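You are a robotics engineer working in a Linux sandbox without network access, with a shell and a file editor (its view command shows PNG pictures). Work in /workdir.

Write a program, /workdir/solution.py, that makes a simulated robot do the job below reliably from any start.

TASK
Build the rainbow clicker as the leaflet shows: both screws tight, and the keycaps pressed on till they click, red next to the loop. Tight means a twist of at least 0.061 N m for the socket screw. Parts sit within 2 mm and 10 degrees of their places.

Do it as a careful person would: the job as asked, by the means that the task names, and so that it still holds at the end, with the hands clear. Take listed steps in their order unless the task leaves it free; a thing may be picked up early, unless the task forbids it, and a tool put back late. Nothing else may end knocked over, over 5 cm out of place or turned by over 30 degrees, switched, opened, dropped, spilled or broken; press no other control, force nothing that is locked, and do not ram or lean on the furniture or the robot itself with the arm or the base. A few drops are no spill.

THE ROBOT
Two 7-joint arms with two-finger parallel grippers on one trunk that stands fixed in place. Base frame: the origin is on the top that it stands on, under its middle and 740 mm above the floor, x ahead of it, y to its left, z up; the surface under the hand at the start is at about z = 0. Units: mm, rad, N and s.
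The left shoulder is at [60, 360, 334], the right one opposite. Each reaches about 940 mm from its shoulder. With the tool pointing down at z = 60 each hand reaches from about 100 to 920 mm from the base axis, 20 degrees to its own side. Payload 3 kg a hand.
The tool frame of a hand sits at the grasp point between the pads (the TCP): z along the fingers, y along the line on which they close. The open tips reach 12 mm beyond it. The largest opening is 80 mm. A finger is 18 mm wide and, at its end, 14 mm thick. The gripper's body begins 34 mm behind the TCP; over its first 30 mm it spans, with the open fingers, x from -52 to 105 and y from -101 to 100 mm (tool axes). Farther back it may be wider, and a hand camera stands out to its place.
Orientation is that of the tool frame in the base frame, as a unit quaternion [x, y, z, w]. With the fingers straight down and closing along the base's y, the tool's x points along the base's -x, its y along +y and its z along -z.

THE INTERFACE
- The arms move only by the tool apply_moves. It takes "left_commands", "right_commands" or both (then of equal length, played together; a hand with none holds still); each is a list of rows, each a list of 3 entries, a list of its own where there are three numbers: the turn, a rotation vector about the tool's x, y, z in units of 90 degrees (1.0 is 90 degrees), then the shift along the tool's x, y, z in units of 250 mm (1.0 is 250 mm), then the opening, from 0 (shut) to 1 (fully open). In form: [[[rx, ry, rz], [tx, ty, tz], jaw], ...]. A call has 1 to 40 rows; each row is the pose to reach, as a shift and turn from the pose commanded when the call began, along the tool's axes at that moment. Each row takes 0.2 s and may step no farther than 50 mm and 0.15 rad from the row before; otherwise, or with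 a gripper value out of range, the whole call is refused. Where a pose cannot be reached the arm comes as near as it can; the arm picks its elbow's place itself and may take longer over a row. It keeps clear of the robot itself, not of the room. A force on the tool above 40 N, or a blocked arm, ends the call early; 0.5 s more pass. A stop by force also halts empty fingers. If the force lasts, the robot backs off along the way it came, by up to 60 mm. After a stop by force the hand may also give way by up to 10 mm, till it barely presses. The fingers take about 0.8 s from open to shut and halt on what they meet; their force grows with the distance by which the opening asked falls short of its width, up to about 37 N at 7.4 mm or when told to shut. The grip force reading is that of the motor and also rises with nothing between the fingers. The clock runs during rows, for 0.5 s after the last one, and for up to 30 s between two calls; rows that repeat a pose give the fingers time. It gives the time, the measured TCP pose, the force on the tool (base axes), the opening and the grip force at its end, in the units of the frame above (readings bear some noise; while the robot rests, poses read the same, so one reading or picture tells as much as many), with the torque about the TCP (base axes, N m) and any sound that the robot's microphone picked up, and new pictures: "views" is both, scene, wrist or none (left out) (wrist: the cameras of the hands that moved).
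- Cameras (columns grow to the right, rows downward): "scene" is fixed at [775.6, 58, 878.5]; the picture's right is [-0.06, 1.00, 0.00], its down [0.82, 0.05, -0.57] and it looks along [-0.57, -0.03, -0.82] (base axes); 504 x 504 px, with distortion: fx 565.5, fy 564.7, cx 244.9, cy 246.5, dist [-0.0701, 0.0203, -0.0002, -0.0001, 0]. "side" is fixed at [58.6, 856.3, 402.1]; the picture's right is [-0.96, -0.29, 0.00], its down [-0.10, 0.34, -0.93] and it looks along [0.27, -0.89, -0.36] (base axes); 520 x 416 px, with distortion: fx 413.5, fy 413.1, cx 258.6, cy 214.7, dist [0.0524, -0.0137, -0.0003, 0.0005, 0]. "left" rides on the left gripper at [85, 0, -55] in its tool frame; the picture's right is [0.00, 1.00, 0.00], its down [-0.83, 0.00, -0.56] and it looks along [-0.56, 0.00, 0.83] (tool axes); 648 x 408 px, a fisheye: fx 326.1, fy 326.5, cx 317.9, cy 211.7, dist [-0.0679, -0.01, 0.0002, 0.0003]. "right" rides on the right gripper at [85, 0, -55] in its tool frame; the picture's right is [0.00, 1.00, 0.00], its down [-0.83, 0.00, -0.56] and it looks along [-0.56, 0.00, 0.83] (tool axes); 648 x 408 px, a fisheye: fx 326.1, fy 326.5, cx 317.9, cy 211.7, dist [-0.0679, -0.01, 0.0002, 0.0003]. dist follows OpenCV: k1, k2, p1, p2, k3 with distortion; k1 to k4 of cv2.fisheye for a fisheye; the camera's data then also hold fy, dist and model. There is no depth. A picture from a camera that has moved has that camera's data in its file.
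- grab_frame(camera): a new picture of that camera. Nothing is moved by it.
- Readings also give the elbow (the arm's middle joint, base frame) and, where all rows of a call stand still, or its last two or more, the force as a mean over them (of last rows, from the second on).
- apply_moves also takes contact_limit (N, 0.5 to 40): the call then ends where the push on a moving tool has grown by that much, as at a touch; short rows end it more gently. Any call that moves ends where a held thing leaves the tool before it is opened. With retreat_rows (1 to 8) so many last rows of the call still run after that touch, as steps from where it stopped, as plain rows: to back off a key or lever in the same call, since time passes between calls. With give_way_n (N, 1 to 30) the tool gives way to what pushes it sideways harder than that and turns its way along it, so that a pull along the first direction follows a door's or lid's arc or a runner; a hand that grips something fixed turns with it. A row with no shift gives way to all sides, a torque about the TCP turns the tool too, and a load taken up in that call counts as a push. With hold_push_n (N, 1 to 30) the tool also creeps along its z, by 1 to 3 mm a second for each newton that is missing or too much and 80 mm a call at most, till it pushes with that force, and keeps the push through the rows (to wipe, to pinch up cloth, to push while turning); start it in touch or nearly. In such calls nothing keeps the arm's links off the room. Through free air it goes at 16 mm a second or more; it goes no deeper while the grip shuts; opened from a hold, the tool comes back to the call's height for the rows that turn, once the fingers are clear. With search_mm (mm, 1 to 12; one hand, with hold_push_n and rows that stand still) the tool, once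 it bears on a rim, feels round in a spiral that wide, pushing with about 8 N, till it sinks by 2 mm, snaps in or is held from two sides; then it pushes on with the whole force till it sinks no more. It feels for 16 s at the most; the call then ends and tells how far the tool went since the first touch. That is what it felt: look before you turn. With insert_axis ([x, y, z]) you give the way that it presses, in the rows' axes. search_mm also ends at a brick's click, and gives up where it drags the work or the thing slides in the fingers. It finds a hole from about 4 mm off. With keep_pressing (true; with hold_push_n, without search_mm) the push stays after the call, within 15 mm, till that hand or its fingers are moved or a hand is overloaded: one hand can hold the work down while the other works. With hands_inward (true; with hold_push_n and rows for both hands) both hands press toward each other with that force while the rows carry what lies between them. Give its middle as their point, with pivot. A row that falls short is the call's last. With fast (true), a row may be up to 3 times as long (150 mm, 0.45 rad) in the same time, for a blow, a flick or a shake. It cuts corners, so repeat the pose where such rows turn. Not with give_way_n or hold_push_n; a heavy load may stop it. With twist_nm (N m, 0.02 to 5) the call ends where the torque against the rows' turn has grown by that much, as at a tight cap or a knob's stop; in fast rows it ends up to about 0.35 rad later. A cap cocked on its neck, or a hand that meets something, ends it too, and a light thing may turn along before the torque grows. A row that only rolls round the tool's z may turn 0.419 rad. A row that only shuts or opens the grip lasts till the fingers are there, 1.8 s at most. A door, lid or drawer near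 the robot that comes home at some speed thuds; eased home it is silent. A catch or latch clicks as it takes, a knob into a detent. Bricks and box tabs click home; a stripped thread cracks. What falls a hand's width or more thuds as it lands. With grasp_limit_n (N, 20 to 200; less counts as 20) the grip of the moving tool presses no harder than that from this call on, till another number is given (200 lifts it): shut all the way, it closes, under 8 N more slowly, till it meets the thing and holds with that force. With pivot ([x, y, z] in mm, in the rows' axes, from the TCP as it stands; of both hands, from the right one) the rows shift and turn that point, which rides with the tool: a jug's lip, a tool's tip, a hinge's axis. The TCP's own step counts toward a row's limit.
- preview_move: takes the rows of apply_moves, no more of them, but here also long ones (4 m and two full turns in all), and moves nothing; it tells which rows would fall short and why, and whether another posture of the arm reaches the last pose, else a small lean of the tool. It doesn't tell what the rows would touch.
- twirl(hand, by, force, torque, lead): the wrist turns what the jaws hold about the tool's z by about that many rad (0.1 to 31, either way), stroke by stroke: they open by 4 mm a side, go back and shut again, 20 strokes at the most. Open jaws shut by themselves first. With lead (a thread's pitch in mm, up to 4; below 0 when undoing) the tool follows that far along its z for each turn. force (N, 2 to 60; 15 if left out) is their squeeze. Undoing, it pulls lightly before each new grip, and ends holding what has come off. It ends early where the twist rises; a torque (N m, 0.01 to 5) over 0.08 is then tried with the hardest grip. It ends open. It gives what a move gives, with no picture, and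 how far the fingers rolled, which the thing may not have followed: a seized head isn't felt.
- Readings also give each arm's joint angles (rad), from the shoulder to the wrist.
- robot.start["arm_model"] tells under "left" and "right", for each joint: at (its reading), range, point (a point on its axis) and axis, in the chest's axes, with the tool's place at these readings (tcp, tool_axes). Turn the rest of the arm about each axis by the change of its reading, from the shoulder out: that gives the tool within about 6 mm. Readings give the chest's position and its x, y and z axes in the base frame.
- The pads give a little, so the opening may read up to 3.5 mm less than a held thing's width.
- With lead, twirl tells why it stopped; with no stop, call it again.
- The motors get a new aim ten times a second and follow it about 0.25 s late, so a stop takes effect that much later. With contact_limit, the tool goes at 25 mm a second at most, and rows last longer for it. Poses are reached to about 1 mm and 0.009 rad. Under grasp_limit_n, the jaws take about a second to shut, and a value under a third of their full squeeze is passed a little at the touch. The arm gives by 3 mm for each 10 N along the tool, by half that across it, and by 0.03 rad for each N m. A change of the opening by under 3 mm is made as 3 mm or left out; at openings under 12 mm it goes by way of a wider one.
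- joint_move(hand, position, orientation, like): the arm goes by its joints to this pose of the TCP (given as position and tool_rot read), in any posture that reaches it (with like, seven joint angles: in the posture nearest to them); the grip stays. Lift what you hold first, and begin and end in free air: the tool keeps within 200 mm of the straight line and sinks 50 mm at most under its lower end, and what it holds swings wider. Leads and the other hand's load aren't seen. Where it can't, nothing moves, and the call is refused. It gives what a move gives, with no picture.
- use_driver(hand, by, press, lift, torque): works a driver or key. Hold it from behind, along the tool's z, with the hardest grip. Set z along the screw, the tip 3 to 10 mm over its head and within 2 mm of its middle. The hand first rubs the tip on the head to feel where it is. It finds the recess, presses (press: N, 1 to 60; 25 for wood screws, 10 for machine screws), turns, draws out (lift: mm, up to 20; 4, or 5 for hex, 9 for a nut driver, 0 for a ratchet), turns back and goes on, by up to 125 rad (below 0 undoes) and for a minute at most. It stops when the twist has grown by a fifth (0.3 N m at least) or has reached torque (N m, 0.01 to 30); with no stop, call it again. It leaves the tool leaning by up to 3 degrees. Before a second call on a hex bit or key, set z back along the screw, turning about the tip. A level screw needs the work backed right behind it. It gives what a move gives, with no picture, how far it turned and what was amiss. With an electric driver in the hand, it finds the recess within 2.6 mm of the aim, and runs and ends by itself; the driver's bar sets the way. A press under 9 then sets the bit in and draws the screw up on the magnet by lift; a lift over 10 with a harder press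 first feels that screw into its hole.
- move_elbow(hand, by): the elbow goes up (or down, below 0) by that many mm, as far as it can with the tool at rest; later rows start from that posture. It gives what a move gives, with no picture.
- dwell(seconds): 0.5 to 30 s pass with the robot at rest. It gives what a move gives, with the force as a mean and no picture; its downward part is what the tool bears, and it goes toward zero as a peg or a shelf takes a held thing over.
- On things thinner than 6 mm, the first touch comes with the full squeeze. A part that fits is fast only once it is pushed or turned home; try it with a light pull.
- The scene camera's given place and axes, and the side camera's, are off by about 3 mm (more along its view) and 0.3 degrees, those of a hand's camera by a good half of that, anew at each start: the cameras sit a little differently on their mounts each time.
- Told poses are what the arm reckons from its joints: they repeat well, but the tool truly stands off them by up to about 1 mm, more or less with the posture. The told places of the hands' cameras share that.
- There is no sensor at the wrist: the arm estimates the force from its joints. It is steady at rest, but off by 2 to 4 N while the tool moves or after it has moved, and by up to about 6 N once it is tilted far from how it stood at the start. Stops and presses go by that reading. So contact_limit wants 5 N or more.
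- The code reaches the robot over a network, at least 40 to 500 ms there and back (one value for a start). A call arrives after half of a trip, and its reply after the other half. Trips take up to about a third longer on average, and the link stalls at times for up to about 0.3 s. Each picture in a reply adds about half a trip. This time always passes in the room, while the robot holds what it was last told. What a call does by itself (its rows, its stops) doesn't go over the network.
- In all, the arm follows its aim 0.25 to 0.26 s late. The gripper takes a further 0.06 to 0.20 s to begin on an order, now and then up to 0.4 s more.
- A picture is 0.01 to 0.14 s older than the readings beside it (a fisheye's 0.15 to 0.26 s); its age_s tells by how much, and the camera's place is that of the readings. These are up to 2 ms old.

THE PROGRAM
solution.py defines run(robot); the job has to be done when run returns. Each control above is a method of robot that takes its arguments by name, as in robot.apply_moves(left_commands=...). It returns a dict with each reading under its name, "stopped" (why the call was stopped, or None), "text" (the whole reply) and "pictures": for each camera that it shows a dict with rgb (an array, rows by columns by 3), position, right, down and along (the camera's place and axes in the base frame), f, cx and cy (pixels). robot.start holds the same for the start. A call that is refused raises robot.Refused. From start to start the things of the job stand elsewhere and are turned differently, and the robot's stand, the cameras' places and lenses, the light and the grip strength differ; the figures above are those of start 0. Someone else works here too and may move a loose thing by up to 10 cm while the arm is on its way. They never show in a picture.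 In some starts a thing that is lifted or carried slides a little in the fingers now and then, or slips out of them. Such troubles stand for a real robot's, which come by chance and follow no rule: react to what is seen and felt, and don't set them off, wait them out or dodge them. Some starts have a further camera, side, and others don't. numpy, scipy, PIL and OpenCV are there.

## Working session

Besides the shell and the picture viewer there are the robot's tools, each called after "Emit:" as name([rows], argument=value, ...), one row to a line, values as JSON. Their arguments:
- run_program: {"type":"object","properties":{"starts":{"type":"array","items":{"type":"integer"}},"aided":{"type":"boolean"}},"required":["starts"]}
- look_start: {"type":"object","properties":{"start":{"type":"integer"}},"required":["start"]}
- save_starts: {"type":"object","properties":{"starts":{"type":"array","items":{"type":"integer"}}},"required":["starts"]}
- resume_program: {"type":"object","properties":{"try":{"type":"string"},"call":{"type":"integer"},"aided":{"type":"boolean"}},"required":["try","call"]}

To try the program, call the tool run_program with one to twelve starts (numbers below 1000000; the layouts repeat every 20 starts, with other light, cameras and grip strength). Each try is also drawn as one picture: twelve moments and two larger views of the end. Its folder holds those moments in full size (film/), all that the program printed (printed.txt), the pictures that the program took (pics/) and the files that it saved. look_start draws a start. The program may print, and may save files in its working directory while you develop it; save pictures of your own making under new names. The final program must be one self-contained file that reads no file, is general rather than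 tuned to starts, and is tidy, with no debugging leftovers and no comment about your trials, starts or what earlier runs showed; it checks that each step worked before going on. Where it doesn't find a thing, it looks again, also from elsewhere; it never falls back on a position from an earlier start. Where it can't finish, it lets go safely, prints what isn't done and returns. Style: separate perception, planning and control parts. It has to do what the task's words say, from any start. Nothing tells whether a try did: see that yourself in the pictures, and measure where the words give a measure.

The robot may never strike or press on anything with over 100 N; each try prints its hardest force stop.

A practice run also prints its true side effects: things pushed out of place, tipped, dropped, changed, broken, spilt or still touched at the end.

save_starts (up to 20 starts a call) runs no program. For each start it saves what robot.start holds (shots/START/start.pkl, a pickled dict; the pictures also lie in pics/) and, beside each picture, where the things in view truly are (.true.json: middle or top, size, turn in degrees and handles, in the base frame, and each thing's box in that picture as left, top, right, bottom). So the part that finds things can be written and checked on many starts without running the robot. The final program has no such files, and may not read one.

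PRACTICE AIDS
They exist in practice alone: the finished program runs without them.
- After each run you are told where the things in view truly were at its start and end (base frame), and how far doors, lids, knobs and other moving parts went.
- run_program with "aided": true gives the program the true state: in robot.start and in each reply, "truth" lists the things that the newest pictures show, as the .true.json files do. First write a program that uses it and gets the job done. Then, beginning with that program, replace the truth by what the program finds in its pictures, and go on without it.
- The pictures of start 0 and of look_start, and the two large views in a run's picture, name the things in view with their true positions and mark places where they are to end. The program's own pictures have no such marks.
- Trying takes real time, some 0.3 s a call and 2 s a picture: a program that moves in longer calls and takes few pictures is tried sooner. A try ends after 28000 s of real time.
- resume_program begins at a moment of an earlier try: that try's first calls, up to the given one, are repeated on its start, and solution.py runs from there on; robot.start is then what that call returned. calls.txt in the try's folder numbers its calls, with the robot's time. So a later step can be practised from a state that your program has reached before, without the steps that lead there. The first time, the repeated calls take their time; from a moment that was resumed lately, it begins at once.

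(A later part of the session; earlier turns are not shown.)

```bash
cd /workdir && cat src/1_perception.py
```

```text
# ======================================================================================
# Perception: pictures
# ======================================================================================

CAP_COLOURS = ("red", "orange", "yellow", "green", "blue", "purple")
# Lowest and highest hue (degrees) and least saturation of each paint under white light.
PAINTS = {
    "red": (-20, 7, 0.3), "orange": (9, 24, 0.45), "yellow": (40, 66, 0.32),
    "green": (100, 148, 0.25), "blue": (200, 240, 0.3), "purple": (252, 305, 0.22),
    "teal": (158, 187, 0.25), "stem": (194, 226, 0.33), "wood": (24, 40, 0.24), "handle": (72, 150, 0.3),
}
LOOKALIKES = (("stem", "blue"), ("green", "handle"))
EDGE_DIRECTIONS = 8
NO_SHIFT = np.zeros((1, 3))


class View:
    """One picture of a hand's fisheye camera."""

    def __init__(self, picture, hand, tool, opening):
        left, _, right = np.linalg.svd(np.column_stack([picture[k] for k in ("right", "down", "along")]))
        self.told = Pose(picture["position"], left @ right)
        self.picture, self.hand, self.tool, self.opening = picture, hand, tool, opening
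        self.focal = np.array([picture["f"], picture["fy"]])
        self.centre = np.array([picture["cx"], picture["cy"]])
        self.bend = np.r_[picture["dist"][::-1], 1.0]
        self.correct(np.zeros(6), np.ones(3))

    def correct(self, mount, gains):
        """Starts afresh from the picture, with the camera's true mount and its white balance."""
        for name in ("smooth", "edges"):
            vars(self).pop(name, None)
        self.camera, self.gains, self.maps = self.told.nudged(mount), np.float32(gains), {}
        self.clear = np.zeros(self.picture["rgb"].shape[:2], np.uint8)
        cv2.circle(self.clear, [int(c) for c in self.centre], int(0.95 * self.focal[0]), 1, -1)
        self.clear[:3] = self.clear[-3:] = 0
        self.cover(finger_boxes(self.tool, self.opening))
        rim = self.project(self.tool(lattice([21], np.linspace(-110, 110, 23), [-31])))
        cv2.fillPoly(self.clear, [np.int32(np.vstack([rim, rim[::-1] + [0, 300]]))], 0)

    def cover(self, boxes):
        """Rules out the pixels that these boxes take up."""
        self.clear = self.uncovered(boxes)

    def uncovered(self, boxes):
        """The clear pixels that these boxes do not take up."""
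        mask = self.clear.copy()
        for box in boxes:
            points = box.points(3 if box.half.max() < 30 else 9, box.margin)
            points = points[unit(points - self.camera.p) @ self.camera.R[:, 2] > 0.1]
            if len(points):
                cv2.fillConvexPoly(mask, cv2.convexHull(np.int32(np.round(self.project(points)))), 0)
        return mask

    def project(self, points):
        local = (np.asarray(points, float) - self.camera.p) @ self.camera.R
        radius = np.hypot(local[..., 0], local[..., 1]) + 1e-12
        angle = np.arctan2(radius, local[..., 2])
        scale = angle * np.polyval(self.bend, np.minimum(angle, 1.5) ** 2) / radius
        return local[..., :2] * scale[..., None] * self.focal + self.centre

    def rays(self, pixels):
        flat = (np.asarray(pixels, float) - self.centre) / self.focal
        angle = bent = norm(flat, axis=-1, keepdims=True) + 1e-12
        for _ in range(8):
            angle = bent / np.polyval(self.bend, angle ** 2)
        return np.concatenate([flat / bent * np.sin(angle), np.cos(angle)], -1) @ self.camera.R.T

    def hit(self, pixels, height):
        rays = self.rays(pixels)
        return self.camera.p + rays * (height - self.camera.p[2]) / np.minimum(rays[..., 2:], -1e-3)

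    def scale(self, point):
        """Pixels to the millimetre at a point."""
        return self.focal[0] / norm(point - self.camera.p, axis=-1)

    def sample(self, image, pixels):
        flat = np.float32(pixels).reshape(-1, 2)
        rows = np.resize(flat, (len(flat) // 1024 + 1, 1024, 2))
        values = cv2.remap(image, rows, None, cv2.INTER_LINEAR).reshape(-1, *image.shape[2:])
        return values[:len(flat)].reshape(np.shape(pixels)[:-1] + image.shape[2:])

    def read(self, image, points):
        return self.sample(image, self.project(points))

    def sees(self, points):
        return self.read(self.clear, points) > 0

    @property
    def rgb(self):
        return np.float32(self.picture["rgb"] * self.gains)

    @cached_property
    def smooth(self):
        return cv2.GaussianBlur(self.rgb, (0, 0), 0.8)

    def glitter(self):
        """How surely each pixel lies in fine detail that is more than grain and runs more than one way."""
        light = cv2.GaussianBlur(self.smooth, (0, 0), 2)
        detail = (self.smooth - light) / (light.mean(2, keepdims=True) + 25)
        dx, dy = cv2.Sobel(detail, -1, 1, 0) / 8, cv2.Sobel(detail, -1, 0, 1) / 8
        xx, yy, xy = (cv2.GaussianBlur((a * b).sum(2), (0, 0), 2) for a, b in ((dx, dx), (dy, dy), (dx, dy)))
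        weakest = np.sqrt(np.maximum(0, 0.47 * (xx + yy) - np.hypot((xx - yy) / 2, xy)))
        grain = np.median(weakest[self.clear > 0]) + 0.001
        return ramp(weakest, 1.1 * grain, 2.8 * grain)

    def tint(self, name):
        """How surely each pixel shows a paint, from 0 to 1."""
        hue, saturation, value = cv2.split(cv2.cvtColor(self.smooth, cv2.COLOR_RGB2HSV))
        if name == "black":
            backdrop = cv2.medianBlur(np.uint8(np.minimum(value, 254)), 81)
            return ramp(value / (backdrop + 1), 0.62, 0.38) * ramp(saturation, 0.6, 0.4)
        if name == "plain":
            return ramp(saturation, 0.42, 0.22)
        if name == "grey":
            return self.tint("plain") * (1 - self.paint("black"))
        if name == "steel":
            return 0.35 + 0.45 * self.glitter()
        low, high, least = PAINTS[name]
        if name == "orange":  # it looks yellower where the red channel is burnt out
            high = high + 7 * (self.picture["rgb"][..., 0] > 248)
        beyond = np.abs(wrap(hue - (low + high) / 2, 360)) - (high - low) / 2
        return ramp(beyond, 2, -2) * ramp(saturation, least - 0.07, least + 0.07) * ramp(saturation * value, 5, 11)

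    def paint(self, name):
        """The tint of the clear pixels, kept for the next time."""
        if name not in self.maps:
            self.maps[name] = np.float32(self.tint(name) * self.clear)
        return self.maps[name]

    @cached_property
    def edges(self):
        """For each direction across an edge, how surely each pixel lies on such an edge."""
        light = cv2.GaussianBlur(self.smooth.mean(2), (0, 0), 4) + 25
        dx, dy = (cv2.Sobel(self.smooth, -1, *order) / 8 / light[..., None] for order in ((1, 0), (0, 1)))
        angles = np.arange(EDGE_DIRECTIONS) * np.pi / EDGE_DIRECTIONS
        slope = np.array([norm(dx * np.float32(np.cos(a)) + dy * np.float32(np.sin(a)), axis=2) for a in angles])
        along = np.roll(slope, EDGE_DIRECTIONS // 2, 0)
        return np.float16((slope - along) / (slope + along + 0.07) * self.clear)


# ======================================================================================
# Perception: shapes and how they are fitted to pictures
# ======================================================================================

def ring(radius, z, sides=16, x=0.0):
    angles = np.arange(sides) * 2 * np.pi / sides
    return np.c_[x + radius * np.cos(angles), radius * np.sin(angles), np.full(sides, z)]


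def hexagon(radius, z):
    return ring(radius, z, 6)[:, [1, 0, 2]]


def oblong(length, width, z, corner=0.0, x=0.0):
    signs = np.array([(1, 1), (-1, 1), (-1, -1), (1, -1)])
    angles = (np.arange(4)[:, None] + (np.linspace(0, 1, 4) if corner else 0)) * np.pi / 2
    arcs = corner * np.stack([np.cos(angles), np.sin(angles)], -1)
    flat = ((signs * (np.array([length, width]) / 2 - corner))[:, None] + arcs).reshape(-1, 2)
    return np.c_[flat + [x, 0], np.full(len(flat), z)]


def square(side, z, corner=0.0, x=0.0):
    return oblong(side, side, z, corner, x)


def walk(loop, pitch):
    """Evenly spaced points on a closed line, and its direction at each."""
    steps = np.roll(loop, -1, 0) - loop
    ends = np.cumsum(norm(steps, axis=1))
    at = np.arange(pitch / 2, ends[-1], pitch)
    index = np.searchsorted(ends, at)
    directions = unit(steps)[index]
    return loop[index] + steps[index] - directions * (ends[index] - at)[:, None], directions


def depth_inside(hull, pixels):
    """How far pixels lie within a convex polygon; below 0 outside."""
    steps = unit(np.roll(hull, -1, 0) - hull)
    inward = np.c_[-steps[:, 1], steps[:, 0]]
    return (pixels @ inward.T - (hull * inward).sum(1)).min(1)


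def edge_layers(normals):
    """Which of a view's edge maps goes with each direction across a line."""
    return np.int32(np.round(np.arctan2(normals[:, 1], normals[:, 0]) / np.pi * EDGE_DIRECTIONS)) % EDGE_DIRECTIONS


class Shape:
    """Convex painted solids, in stacks that stand along x, and lines that show on faces turned up."""

    def __init__(self, solids=(), marks=(), pitch=1.5):
        self.solids = [(paint, np.vstack(loops)) for paint, *loops in solids]
        self.marks = [np.vstack(x) for x in zip(*(walk(loop, pitch) for loop in marks))]
        self.pitch = pitch

    def hulls(self, view, pose):
        """Each solid's paint, outline in its own frame and outline in pixels, nearest first."""
        eye = pose.inverse(view.camera.p)

        def remoteness(solid):
            low, high = solid[1].min(0), solid[1].max(0)
            aside = np.inf if high[0] - low[0] > 50 else abs(round((low[0] + high[0]) / 2) - eye[0])
            return aside, max(low[2] - eye[2], eye[2] - high[2])

        hulls = []
        for paint, corners in sorted(self.solids, key=remoteness):
            pixels = view.project(pose(corners))
            order = cv2.convexHull(np.float32(pixels), returnPoints=False)[:, 0]
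            hulls.append((paint, corners[order], pixels[order]))
        return hulls

    def lines(self, view, pose, hulls):
        """The lines that show: paint within, own points, pixels and outward normals of each."""
        found = [(paint, *walk(loop, self.pitch), hulls[:index] + [h for h in hulls[index + 1:] if h[0] == paint])
                 for index, (paint, loop, _) in enumerate(hulls)]
        if self.marks and pose.inverse(view.camera.p)[2] > self.marks[0][:, 2].max():
            found.append((None, *self.marks, [h for h in hulls if h[1][:, 2].max() > self.marks[0][0, 2] + 0.3]))
        for paint, points, directions, nearer in found:
            pixels = view.project(pose(points))
            for _, _, hull in nearer:
                shown = depth_inside(hull, pixels) < 0.1
                points, directions, pixels = points[shown], directions[shown], pixels[shown]
            if len(points):
                along = unit(view.project(pose(points + 0.1 * directions)) - pixels)
                yield paint, points, pixels, np.c_[along[:, 1], -along[:, 0]]

    def agreement(self, view, pose, shifts=NO_SHIFT):
        """How well the picture bears out the shape at this pose, for each of some small shifts."""
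        height, width = view.clear.shape
        moves = np.int32(np.round(view.project(pose.p + shifts) - view.project(pose.p))) @ [1, width]

        def total(image, pixels, layer=0):
            index = np.int32(np.round(pixels)) @ [1, width] + layer * height * width
            return image.ravel().take(index[:, None] + moves, mode="clip").sum(0, dtype=float)

        hulls = self.hulls(view, pose)
        edge = length = fill = area = 0
        for _, _, pixels, normals in self.lines(view, pose, hulls):
            edge += total(view.edges, pixels, edge_layers(normals))
            length += 0.7 * total(view.clear, pixels) + 0.3 * len(pixels)
        if hulls:
            every = np.vstack([hull for _, _, hull in hulls])
            step = self.pitch * view.scale(pose.p)
            grid = lattice(*[np.arange(low, high, step) for low, high in zip(every.min(0), every.max(0))])
            for paint, _, hull in hulls:
                within = depth_inside(hull, grid) > 0
                fill += total(view.paint(paint), grid[within]) - 0.6 * total(view.clear, grid[within])
                area += within.sum()
                grid = grid[~within]
        return edge / (length + 1e-9) + fill / (area + 1e-9)

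    def misfit(self, view, pose, reach):
        """Finds the picture's edges within `reach` pixels of the shape's lines.

        Gives the matched points, the pixels that each moves per mm along the base's axes, the
        pixels that it has to move, and how many points were in sight.
        """
        steps = np.arange(-reach - 2, reach + 2.01, 0.5)
        terms, in_sight = [], 0
        for paint, points, pixels, normals in self.lines(view, pose, self.hulls(view, pose)):
            scan = pixels[:, None] + normals[:, None] * steps[:, None]
            aside = (normals[:, ::-1] * [1, -1])[:, None]
            colour = sum(view.sample(view.smooth, scan + k * aside) for k in (-1, 0, 1)) / 3
            slope = norm(colour[:, 4:-2] - colour[:, 2:-4], axis=2) / (colour.mean((1, 2))[:, None] + 25)
            before, here, after = slope[:, :-2], slope[:, 1:-1], slope[:, 2:]
            merit = np.sqrt(here) * (here >= before) * (here >= after) * (here > 0.045)
            merit *= np.exp(-0.5 * (steps[4:-4] / reach) ** 2)
            if paint in PAINTS:
                sure = view.sample(view.paint(paint), scan)
                merit *= ramp(sure[:, :-8] - sure[:, 8:], 0.1, 0.7)
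            elif paint == "black":
                merit *= colour[:, 5:-3].sum(2) > colour[:, 3:-5].sum(2)
            best = np.arange(len(points)), merit.argmax(1)
            peak = (before[best] - after[best]) / (before[best] - 2 * here[best] + after[best] - 1e-9)
            offset = steps[4:-4][best[1]] + 0.25 * np.clip(peak, -1, 1)
            shown = view.sample(view.clear, scan[:, 1:-1]).all(1)
            in_sight += shown.sum()
            world = pose(points)
            gain = ((view.project(world[:, None] + 0.1 * np.eye(3)) - pixels[:, None]) * normals[:, None]).sum(2)
            terms.append(np.c_[world, gain * 10, offset][shown & (merit[best] > 0)])
        terms = np.vstack(terms + [np.zeros((0, 7))])
        return terms[:, :3], terms[:, 3:6], terms[:, 6], in_sight


def twist_gains(frame, points, gains):
    """How edge points move in a picture when a frame that carries them is nudged."""
    return np.c_[gains @ frame.R, cross(points - frame.p, gains) @ frame.R]


def robust_weights(offsets, reach):
    return 1 / (1 + (offsets / max(0.5, reach / 3)) ** 2)


# How far a pose may be drawn along and about the base's axes.
FREE = (3, 3, 3, 0.3, 0.3, 0.3)
LEVEL = (3, 3, 0.01, 1e-4, 1e-4, 0.3)
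# From how many pixels off, round by round, edges draw a large shape whose pose is known only roughly.
FROM_AFAR = (12, 10, 8, 6, 4, 3, 2, 2)


def align(views, shape, pose, slack=FREE, reaches=(3, 3, 2, 2, 1.5), axes=np.eye(3)):
    """Draws a pose onto the edges in the views. `slack` is how far it may be off along and about `axes`."""
    stiffness, moved = np.diag(1 / np.square(slack)), np.zeros(6)
    for reach in reaches:
        frame = Pose(pose.p, axes)
        matrix, pull = stiffness.copy(), -stiffness @ moved
        for view in views:
            points, gains, offsets, _ = shape.misfit(view, pose, reach)
            rows = twist_gains(frame, points, gains)
            weighted = rows.T * robust_weights(offsets, reach)
            matrix += weighted @ rows
            pull += weighted @ offsets
        twist = np.linalg.solve(matrix, pull)
        pose, moved = frame.nudged(twist) @ frame.inverse @ pose, moved + twist
    return pose


def edge_share(views, shape, pose):
    """The share of the shape's lines in sight that lie on an edge of the picture."""
    misfits = [shape.misfit(view, pose, 2) for view in views]
    return sum((np.abs(m[2]) < 1).sum() for m in misfits) / max(8, sum(m[3] for m in misfits))


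def agreement(views, shape, pose, shifts=NO_SHIFT):
    return np.mean([shape.agreement(view, pose, shifts) for view in views], 0)


def search(views, shape, poses, shifts, keep=1):
    """The best few of the poses, each moved by the shift that suits it best."""
    ranked = []
    for pose in poses:
        scores = agreement(views, shape, pose, shifts)
        ranked.append((scores.max(), pose.shifted(shifts[scores.argmax()])))
    return [pose for _, pose in sorted(ranked, key=lambda entry: -entry[0])[:keep]]


def sweep(views, shape, pose, span=12.0):
    """Slides a level shape by up to `span`, and turns it a little, to where its lines lie best on edges."""
    for step, count in ((1.5, int(span / 1.5)), (0.5, 3)):
        across = step * np.arange(-count, count + 1)
        trials = lattice(across, across, step / 100 * np.arange(-4, 5))
        merits = -1e-3 * norm(trials, axis=1)
        for view in views:
            lines = list(shape.lines(view, pose, shape.hulls(view, pose)))
            points, normals = (np.vstack([line[k] for line in lines]) for k in (1, 3))
            size = 1 + 2 * int(step * view.scale(pose(points)).max() / 2 + 0.3)
            edges = np.array([cv2.dilate(one, np.ones((size, size))) for one in np.float32(view.edges)]) * view.clear
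            for batch in np.array_split(np.arange(len(trials)), len(trials) // 1000 + 1):
                moved = points + trials[batch, None] * [1, 1, 0] + trials[batch, None, 2:] * cross(UP, points)
                pixels = np.clip(np.int32(np.round(view.project(pose(moved)))), 0, np.array(edges.shape[:0:-1]) - 1)
                merits[batch] += edges[edge_layers(normals), pixels[..., 1], pixels[..., 0]] @ view.scale(pose(points))
        x, y, angle = trials[merits.argmax()]
        pose = pose.nudged([x, y, 0, 0, 0, angle])
    return pose
```

```bash
cd /workdir && cat src/3_parts.py
```

```text
# ======================================================================================
# Perception: the loose parts
# ======================================================================================

@dataclass(eq=False)
class Kind:
    """What all parts of one sort share."""
    name: str
    shape: Shape
    cues: list  # what it is spotted by: a paint, the heights where that may lie, its size and its weight
    convincing: float  # the agreement with pictures from which it counts as found
    middle: np.ndarray
    waist: np.ndarray  # where it is gripped to be laid down elsewhere
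    holds: list  # the poses in the hand in which it can be built in or used, the best first
    width: float  # across those holds
    faces: int  # how often it looks the same round its axis; 0 if it is round
    rests: tuple  # the tilts at which it lies on a level top: the one to take it from, then each a regrasp farther
    brinks: tuple  # the tilts beyond which it falls toward the next of those
    leans: tuple = ()  # groups of tilts at which it may lean on something
    spikes: int = 0  # how many of its first solids the fingers keep off

    @cached_property
    def corners(self):
        return np.vstack([corners for _, corners in self.shape.solids])

    @cached_property
    def bulk(self):
        return np.vstack([corners for _, corners in self.shape.solids[self.spikes:]])

    def boxes(self, pose, margin=0.0):
        return [Box(pose, corners.min(0), corners.max(0), margin) for _, corners in self.shape.solids]

    def posed(self, place, axes):
        return Pose(place - axes @ self.middle, axes)

    def standing(self, pose, floor):
        """The pose moved up or down till the part touches a floor."""
        return pose.shifted(UP * (floor - pose(self.corners)[:, 2].min()))


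def hanging(depth, tilts=(0,)):
    """The poses, in a hand at some tilts, of an upright part whose origin is that far below the grasp point."""
    return [Pose(UP * depth, tool_axes(0, tilt * DEG)).inverse for tilt in tilts]


SWITCH_BODY = [("black", square(11.6, 0), square(14, 1.2), square(14, 5))]
SWITCH_TOP = [("black", square(15.8, 5), square(15.8, 5.8)),
              ("grey", square(13.9, 5.8), square(13.9, 10.5), square(12, 11.6))]
SWITCH_STEM = [("stem", square(6.5, 11.6), square(6.5, 15.4)), ("stem", ring(2, 15.4, 8), ring(2, 18.6, 8))]
SWITCH = Kind(
    "switch", Shape(SWITCH_BODY + SWITCH_TOP + SWITCH_STEM, pitch=1.2),
    [("stem", (4, 9, 14), 7, 0.7), ("black", (4, 10), 15, 0.7)],
    convincing=0.3, middle=UP * 9.3, waist=UP * 8, holds=hanging(19.4) + hanging(20.6, (12, -12)),
    width=13.9, faces=4, rests=(0, 100, 123), brinks=(38, 114), leans=((18, 36), (56, 114), (145, 165)))
SCREW = Kind(
    "screw", Shape([("steel", ring(2.3, 0), ring(2.3, 12)), ("steel", ring(4.05, 12), ring(4.05, 16.8))], pitch=1.0),
    [("steel", (4,), 12, 1)], convincing=0.21, middle=UP * 10, waist=UP * 14.4,
    holds=[Pose([4.0, 0, 10.1]) @ hold for hold in hanging(14.4, [50])], width=8.1, faces=0,
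    rests=(80, 180), brinks=(150,), leans=((0, 20, 35, 50), (65, 80, 95), (110, 125, 140)))
SCREW_HEAD = Shape(SCREW.shape.solids[1:], [ring(2.2, 16.8, 6)], pitch=1.0)
CAPS = [Kind(
    f"{colour} keycap",
    Shape([(colour, square(21, 0, 2.8), square(21.8, 1, 2.8), square(21.1, 11.5, 2.8), square(19, 13, 2.3))],
          [square(20.2, 12.4, 2.5)]),
    [(colour, (8,), 22, 1)], convincing=0.45, middle=UP * 6.5, waist=UP * 7,
    holds=hanging(15) + hanging(16, (12, -12)), width=21.8, faces=4,
    rests=(0, 92, 180), brinks=(55, 104), leans=((15, 28), (42, 60), (120, 140, 160))) for colour in CAP_COLOURS]
TOP_PLATE = Kind(
    "top plate", PLATE, [("teal", (6, 15), 38, 1)], convincing=0.3, middle=UP * -3, waist=UP * -3, holds=hanging(6.5),
    width=38, faces=2, rests=(0,), brinks=())
DRIVER = Kind(
    "screwdriver",
    Shape([("plain", ring(1.9, 0), ring(2.2, 43.7)), ("plain", ring(8.2, 104.6), ring(8.2, 105.3)),
           ("handle", hexagon(8.3, 43.7), hexagon(13.6, 53.7), hexagon(13.6, 99.3), hexagon(10.1, 104.6))]),
    [("handle", (12,), 24, 1)], convincing=0.3, middle=UP * 75, waist=UP * 85, holds=hanging(85, (0, -20, -38)),
    width=24, faces=6, rests=(0, 90), brinks=(-5,), leans=((60, 75), (105, 120, 135)), spikes=1)
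BARE_DRIVER = Shape([("plain", corners) for _, corners in DRIVER.shape.solids])
# How many small parts of each kind lie about, the easiest to tell first.
STOCK = {**dict.fromkeys(CAPS, 1), SWITCH: len(POCKETS), SCREW: len(SCREW_HOLES)}


@dataclass(eq=False)
class Part:
    """A part on the table, in a hand or built in."""
    kind: Kind
    pose: Pose
    backing: float = 0.0  # how many views show something like it there
    measured: bool = False
    flat: bool = False
    held: Pose = None  # its pose in the hand
    seat: Pose = None  # its pose in the case
    clicked: bool = False
    chances: int = 0  # how often it may still be tried in the hold that it is in

    @property
    def place(self):
        return self.pose(self.kind.middle)

    @property
    def ready(self):
        """Whether it lies so that it can be taken in the hold in which it is built in."""
        return self.kind is TOP_PLATE or (self.flat and abs(self.pose.tilt - self.kind.rests[0] * DEG) < 0.1)


def standing_out(kind, seat, surface):
    """The solids of a part in a seat, as far as they stand above a surface."""
    return [(paint, np.maximum(seat(corners), [-np.inf, -np.inf, surface]))
            for paint, corners in kind.shape.solids if seat(corners)[:, 2].max() > surface + 0.5]


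def clicker_shape(parts, surface):
    """What shows of the case and of those parts that are built in, in the case's frame."""
    solids = [solid for part in parts if part.seat for solid in standing_out(part.kind, part.seat, surface)]
    return plate_shape(surface, solids) if surface else case_shape(solids)


def apart(case, other):
    """How far the screw holes lie apart in two poses of the case."""
    ends = lattice(SCREW_HOLES, [0], [0])
    return norm((case(ends) - other(ends))[:, :2], axis=1).mean()


def fit_case(views, shape, expected, span=12):
    """The pose of the case, or None. It counts as moved only where that fits clearly better."""
    fits = [align(views, shape, sweep(views, shape, expected, reach), LEVEL, (2, 2, 1.5)) for reach in (1.5, span)]
    case = max(fits, key=lambda fit: agreement(views, shape, fit)[0] - 0.05 * (apart(fit, expected) > 3))
    return case if edge_share(views, shape, case) > 0.35 else None


def head_contrast(view, case, pose):
    """How much less of the top plate shows where a screw's head in this pose would hide it than round about."""
    patch = lattice(np.arange(78, 103, 0.5), np.arange(-18, 18.1, 0.5), [PLATE_SEAT])
    patch = patch[norm(patch - [SCREW_HOLES[1], 0, PLATE_SEAT], axis=1) > 3.1]
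    points = case(patch * [np.sign(case.inverse(pose.p)[0]), 1, 1])
    points = points[view.sees(points)]
    depth = depth_inside(SCREW_HEAD.hulls(view, pose)[0][2], view.project(points)) / view.scale(points)
    teal = view.read(view.paint("teal"), points)
    behind, beside = teal[depth > 0.5], teal[(depth < -1) & (depth > -5)]
    return (beside.mean() - behind.mean()) * ramp(len(behind), 10, 50) if min(len(behind), len(beside)) else 0.0


def screw_lean(views, case, seat):
    """The level way from a seat's axis to the head of the screw in it, however far that is in; None if it is empty."""
    across = np.arange(-6, 6.1, 0.5)
    pose, = search(views, SCREW_HEAD, [case @ seat], lattice(across, across, np.arange(-4.5, 1.1)))
    pose = align(views, SCREW_HEAD, pose, (3, 3, 0.5, 1e-4, 1e-4, 1e-4), (2, 1.5))
    if max(head_contrast(view, case, pose) for view in views) < 0.4:
        return None
    return (pose.p - case(seat.p)) * [1, 1, 0]


TABLE = ((-50, 640), (-570, 570))


def spots(views, paint, ground, heights, size, blinds):
    """How surely the views show a patch of a paint, of about that size, over each point of a 2 mm grid."""
    total = weight = 0.0
    for view in views:
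        sure = view.glitter() if paint == "steel" else view.tint(paint)
        shown = np.float32(cv2.erode(view.uncovered(blinds), np.ones((7, 7) if paint == "steel" else (3, 3))))
        pixels = np.float32([view.project(ground + UP * height) for height in heights])
        nearness = np.float32(view.scale(ground) ** 0.5)
        total += nearness * view.sample(np.float32(sure) * shown, pixels)
        weight += nearness * view.sample(shown, pixels)
    sure = np.max([cv2.GaussianBlur(layer, (0, 0), size / 8) for layer in total / (weight + 0.05 * len(views))], 0)
    return sure - cv2.morphologyEx(sure, cv2.MORPH_OPEN, np.ones((size // 2 + 9,) * 2))


def sightings(views, kind, world, around=(0, 0), span=1000, tight=False, before=()):
    """Places on the table, up to a span from a point, that show something like the part, with how surely they do.

    Given the same views from before, only what is new in them counts.
    """
    def evidence(pictures):
        return sum(share * spots(pictures, paint, ground, heights, size, world.blinds(kind, paint, tight))
                   for paint, heights, size, share in kind.cues)

    xs, ys = (np.arange(max(low, at - span), min(high, at + span), 2.0) for at, (low, high) in zip(around, TABLE))
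    ground = lattice(xs, ys, [0]).reshape(len(xs), len(ys), 3)
    ground[..., 2] = world.floor(ground)
    sure = 1.5 * (evidence(views) - cv2.dilate(evidence(before), np.ones((5, 5)))) if before else evidence(views)
    if any(paint not in PAINTS for paint, *_ in kind.cues):
        sure[np.any([box.distance(ground) < 15 for box in world.base_plates], 0)] *= 0.7
    peaks = (sure >= cv2.dilate(sure, np.ones((15, 15)))) & (sure > 0.2)
    return sorted(zip(ground[peaks] + UP * np.mean(kind.cues[0][1]), sure[peaks]), key=lambda entry: -entry[1])


def attitudes(kind, tilts, spun):
    """Axes for a part at some tilts (degrees), toward all headings and, if spun, all round its own axis."""
    period = 360 / kind.faces if kind.faces else 1
    for tilt in tilts:
        if tilt % 180 == 0:
            angles = lattice([0], [tilt], np.arange(0, period, 11.25))
        elif spun and kind.faces:
            angles = lattice(np.arange(0, 360, 30), [tilt], np.arange(0, period, 22.5))
        else:
            angles = lattice(np.arange(0, 360, 15), [tilt], [0])
        yield from (leaning(*triple) for triple in angles * DEG)


def fit_standing_driver(views, pose):
    """The pose of the screwdriver in its holder or leaning on the outside of it, and how well the views bear it out."""
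    shape, upright = DRIVER.shape, Pose(pose(UP * 18), leaning(pose.yaw))
    leans = lattice(*[np.linspace(-0.06, 0.06, 7)] * 2, [-0.3, 0, 0.3])
    inside, = search(views, shape, [upright @ Pose(R=turn(lean)) @ Pose(-UP * 18) for lean in leans], NO_SHIFT)
    inside = align(views, shape, inside, LEVEL)
    outside = [align(views, shape, inside @ Pose(UP * 100, turn(lean)) @ Pose(-UP * 100), (20, 20, 1, 0.3, 0.3, 0.3),
                     FROM_AFAR) for lean in ring(0.18, 0, 6)]
    poses = [inside] + [pose for pose in outside if pose.tilt > 0.14]
    return max([(pose, agreement(views, shape, pose)[0]) for pose in poses], key=lambda fit: fit[1])


def refit(views, kind, pose):
    """The pose of a part that should be about where it is expected, and how well the views bear it out."""
    if kind is TOP_PLATE:
        pose = align(views, PLATE, sweep(views, PLATE, pose), LEVEL)
        return pose, edge_share(views, PLATE, pose) - 0.2
    if kind is DRIVER and pose.tilt < 0.2:
        return fit_standing_driver(views, pose)
    pose = align(views, kind.shape, pose, LEVEL)
    return pose, agreement(views, kind.shape, pose)[0]


def along_sight(point, eye, height):
    """A point moved along the line of sight till it is at a height."""
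    return point + (point - eye) * (height - point[2]) / (point[2] - eye[2])


def swung(held, tip):
    """The screwdriver's pose in the hand with its tip somewhere else and its axis still between the pads."""
    pivot = held(UP * held.inverse.p[2])
    return Pose(tip, turn(swing(held.R[:, 2], unit(pivot - tip))) @ held.R)


def fit_driver(view, expected):
    """The pose of the held screwdriver.

    Seen end on, its handle mirrors the table, so only its edges tell how it leans. Seen from the side, one camera
    can hardly tell how far off it is, so its height stays as it was.
    """
    def best_near(starts):
        fits = [draw(DRIVER.shape, start @ Pose(R=leaning(spin)), reaches=FROM_AFAR)
                for start in starts for spin in (0, 30 * DEG)]
        return max(fits, key=lambda fit: score(fit) - min(0.1, 0.02 * norm(fit.p - expected.p)))

    def score(fit):
        return agreement([view], DRIVER.shape, fit)[0]

    draw = partial(align, [view], slack=(8, 1, 8, 0.01, 0.1, 0.01), axes=view.tool.levelled().R)
    pose = best_near([expected])
    if score(pose) < DRIVER.convincing + 0.1:
        slips = lattice([-7, 0, 7], [0], np.arange(-12, 25, 6), [0], np.arange(-0.9, 0.91, 0.1), [0])
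        slid = [view.tool.nudged(slip) @ view.tool.inverse @ expected for slip in slips]
        pose = best_near([expected, *search([view], DRIVER.shape, slid, NO_SHIFT, keep=3)])
    if score(pose) < DRIVER.convincing:
        return None
    if unit(view.camera.p - pose(DRIVER.middle)) @ pose.R[:, 2] > 0.8:
        butt = Pose(pose(UP * 100), view.tool.R)
        leans = [butt.nudged([0, 0, 0, 0, lean, 0]) @ butt.inverse @ pose for lean in np.arange(-0.15, 0.16, 0.05)]
        return max([pose] + [draw(BARE_DRIVER, start, reaches=(3, 3, 2, 2)) for start in leans], key=score)
    if norm(pose.p - expected.p) < 5 and norm(expected.twist_to(pose)[3:]) < 3.5 * DEG:
        return expected
    if abs(pose.p[2] - expected.p[2]) > 8 or norm(pose.p - expected.p) > 20:
        return pose
    tip = along_sight(pose.p, view.camera.p, expected.p[2])
    return view.tool @ swung(view.tool.inverse @ expected, view.tool.inverse(tip))


def fit_tip(view, pose):
    """The screwdriver's tip, found where its key stands out against the top plate: across it, then along it."""
    red, green, _ = cv2.split(view.smooth)
    along, across, _ = view.tool.levelled().R.T
    steps = np.arange(-14, 14.01, 0.1)
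    scans = view.read(view.smooth, pose(lattice([0], [0], np.arange(0, 18.0)))[:, None] + np.outer(steps, across))
    edges = np.sqrt(norm(np.gradient(scans, axis=1), axis=2)).mean(0)
    pairs = np.max([np.roll(edges, half) * np.roll(edges, -half) for half in range(18, 24)], 0)
    pose = pose.shifted(across * steps[(pairs * ramp(np.abs(steps), 6, 1.5)).argmax()])
    teal = np.log(np.maximum(green - 0.7 * red, 0) + 20)
    scan = view.read(teal, pose.p + np.outer([-0.6, 0, 0.6], across)[:, None] + np.outer(steps, along)).mean(0)
    rises = scan[10:] - np.maximum.accumulate(scan)[:-10] - 0.007 * np.abs(steps[5:-5] - 1.5)
    return pose.p + along * (steps[rises.argmax() + 5] - 1.5)


def fit_hold(view, kind, held):
    """The pose of a part that was taken in a known hold, or None if it has left that hold."""
    expected = view.tool @ held
    draw = partial(align, [view], kind.shape, axes=view.tool.levelled().R)
    if kind is DRIVER:
        return fit_driver(view, expected)
    if kind is TOP_PLATE:
        pose = draw(sweep([view], PLATE, expected), (3, 1, 1, 0.02, 0.1, 0.02), (6, 4, 3, 2, 2, 1.5))
    else:
        pose = draw(expected, (1, 0.2, 1, 1e-3, 1e-3, 1e-3) if kind is SCREW else (3, 1, 0.01, 1e-4, 1e-4, 1e-4))
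        if norm(pose.p - expected.p) > 2:
            return None
    glossy = kind in CAPS  # seen from so low, its top mirrors the room
    return pose if agreement([view], kind.shape, pose)[0] > (-0.05 if glossy else kind.convincing / 2) else None


def fit_plate(views, table):
    """The pose of the top plate wherever it has come to lie, and how well the views bear it out."""
    poses = filter(None, [spot_plate(views, table + height) for height in (6, 14, 18, 23, 30, 37, 44)])
    poses = [align(views, PLATE, sweep(views, PLATE, pose), FREE, (8, 6, 4, 3, 2, 2)) for pose in poses]
    return max([refit(views, TOP_PLATE, pose) for pose in poses], key=lambda fit: fit[1], default=(None, 0))


def right_way_up(views, kind, pose):
    """A keycap's pose or, where the dark socket of its underside shows on the other face, that turned over."""
    doubt = 0.0
    for view, (height, outward) in itertools.product(views, ((0, -1), (2 * kind.middle[2], 1))):
        facing = outward * unit(pose.inverse(view.camera.p) - UP * height)[2]
        if facing > 0.25 and view.sees(pose(UP * height)) and agreement([view], kind.shape, pose)[0] > 0.2:
            middle, face = (view.read(view.smooth, pose(ring(radius, height))).max(1) for radius in (1, 5.5))
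            doubt += facing * outward * (1 if middle.min() < 0.8 * np.median(face) else -1)
    return kind.posed(pose(kind.middle), pose.R @ turn([np.pi, 0, 0])) if doubt > 0 else pose


def lettering(views, pose):
    """How surely what looks like a screw in this pose is only print: then it fits nearly as well round about."""
    shifts = np.vstack([ring(radius, 0, 40) for radius in (18, 20, 22, 24)])
    poses = [SCREW.posed(pose(SCREW.middle), leaning(quarter * np.pi / 2) @ pose.R) for quarter in range(4)]
    return ramp(max(agreement(views, SCREW.shape, other, shifts).max() for other in poses), 0.13, 0.22)


def fit_part(views, kind, place, world):
    """The pose of a part near a place, how well the views bear it out, and whether it lies flat."""
    if kind is TOP_PLATE:
        return *fit_plate(views, world.table), True
    shape, across = kind.shape, np.arange(-7.5, 7.6, kind.shape.pitch)
    fits = []
    for tilt, floor in lattice(kind.rests, np.unique(world.floor(place + ring(10, 0)))):
        poses = [kind.standing(kind.posed(place, axes), floor) for axes in attitudes(kind, [tilt], False)]
        for pose in search(views, shape, poses, lattice(across, across, [0]), keep=3):
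            pose = align(views, shape, pose, LEVEL)
            flat = world.bears(kind, pose, floor)
            doubt = 0.1 * (not flat) + 0.04 * (tilt != kind.rests[0])
            fits.append((pose, agreement(views, shape, pose)[0] - doubt, flat))
    if world.uneven(place) or max(fit[1] for fit in fits) < kind.convincing + 0.15:
        for tilts in kind.leans:
            poses = [kind.posed(place, axes) for axes in attitudes(kind, tilts, True)]
            poses = search(views, shape, poses, lattice(across, across, across[::2]), keep=8)
            for pose in search(views, shape, poses, lattice(*[np.arange(-1, 1.1, 0.5)] * 3), keep=2):
                if kind is DRIVER:
                    pose = align(views, shape, pose, (20, 20, 20, 0.3, 0.3, 0.3), 2 * FROM_AFAR)
                pose = align(views, shape, pose)
                doubt = 0.06 if world.props(kind, pose) else 0.2
                fits.append((pose, agreement(views, shape, pose)[0] - doubt, False))
    pose, score, flat = max(fits, key=lambda fit: fit[1])
    if kind is SCREW and world.floor(place) == world.table:
        score -= 0.18 * lettering(views, pose)
    return right_way_up(views, kind, pose) if kind in CAPS else pose, score, flat
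```

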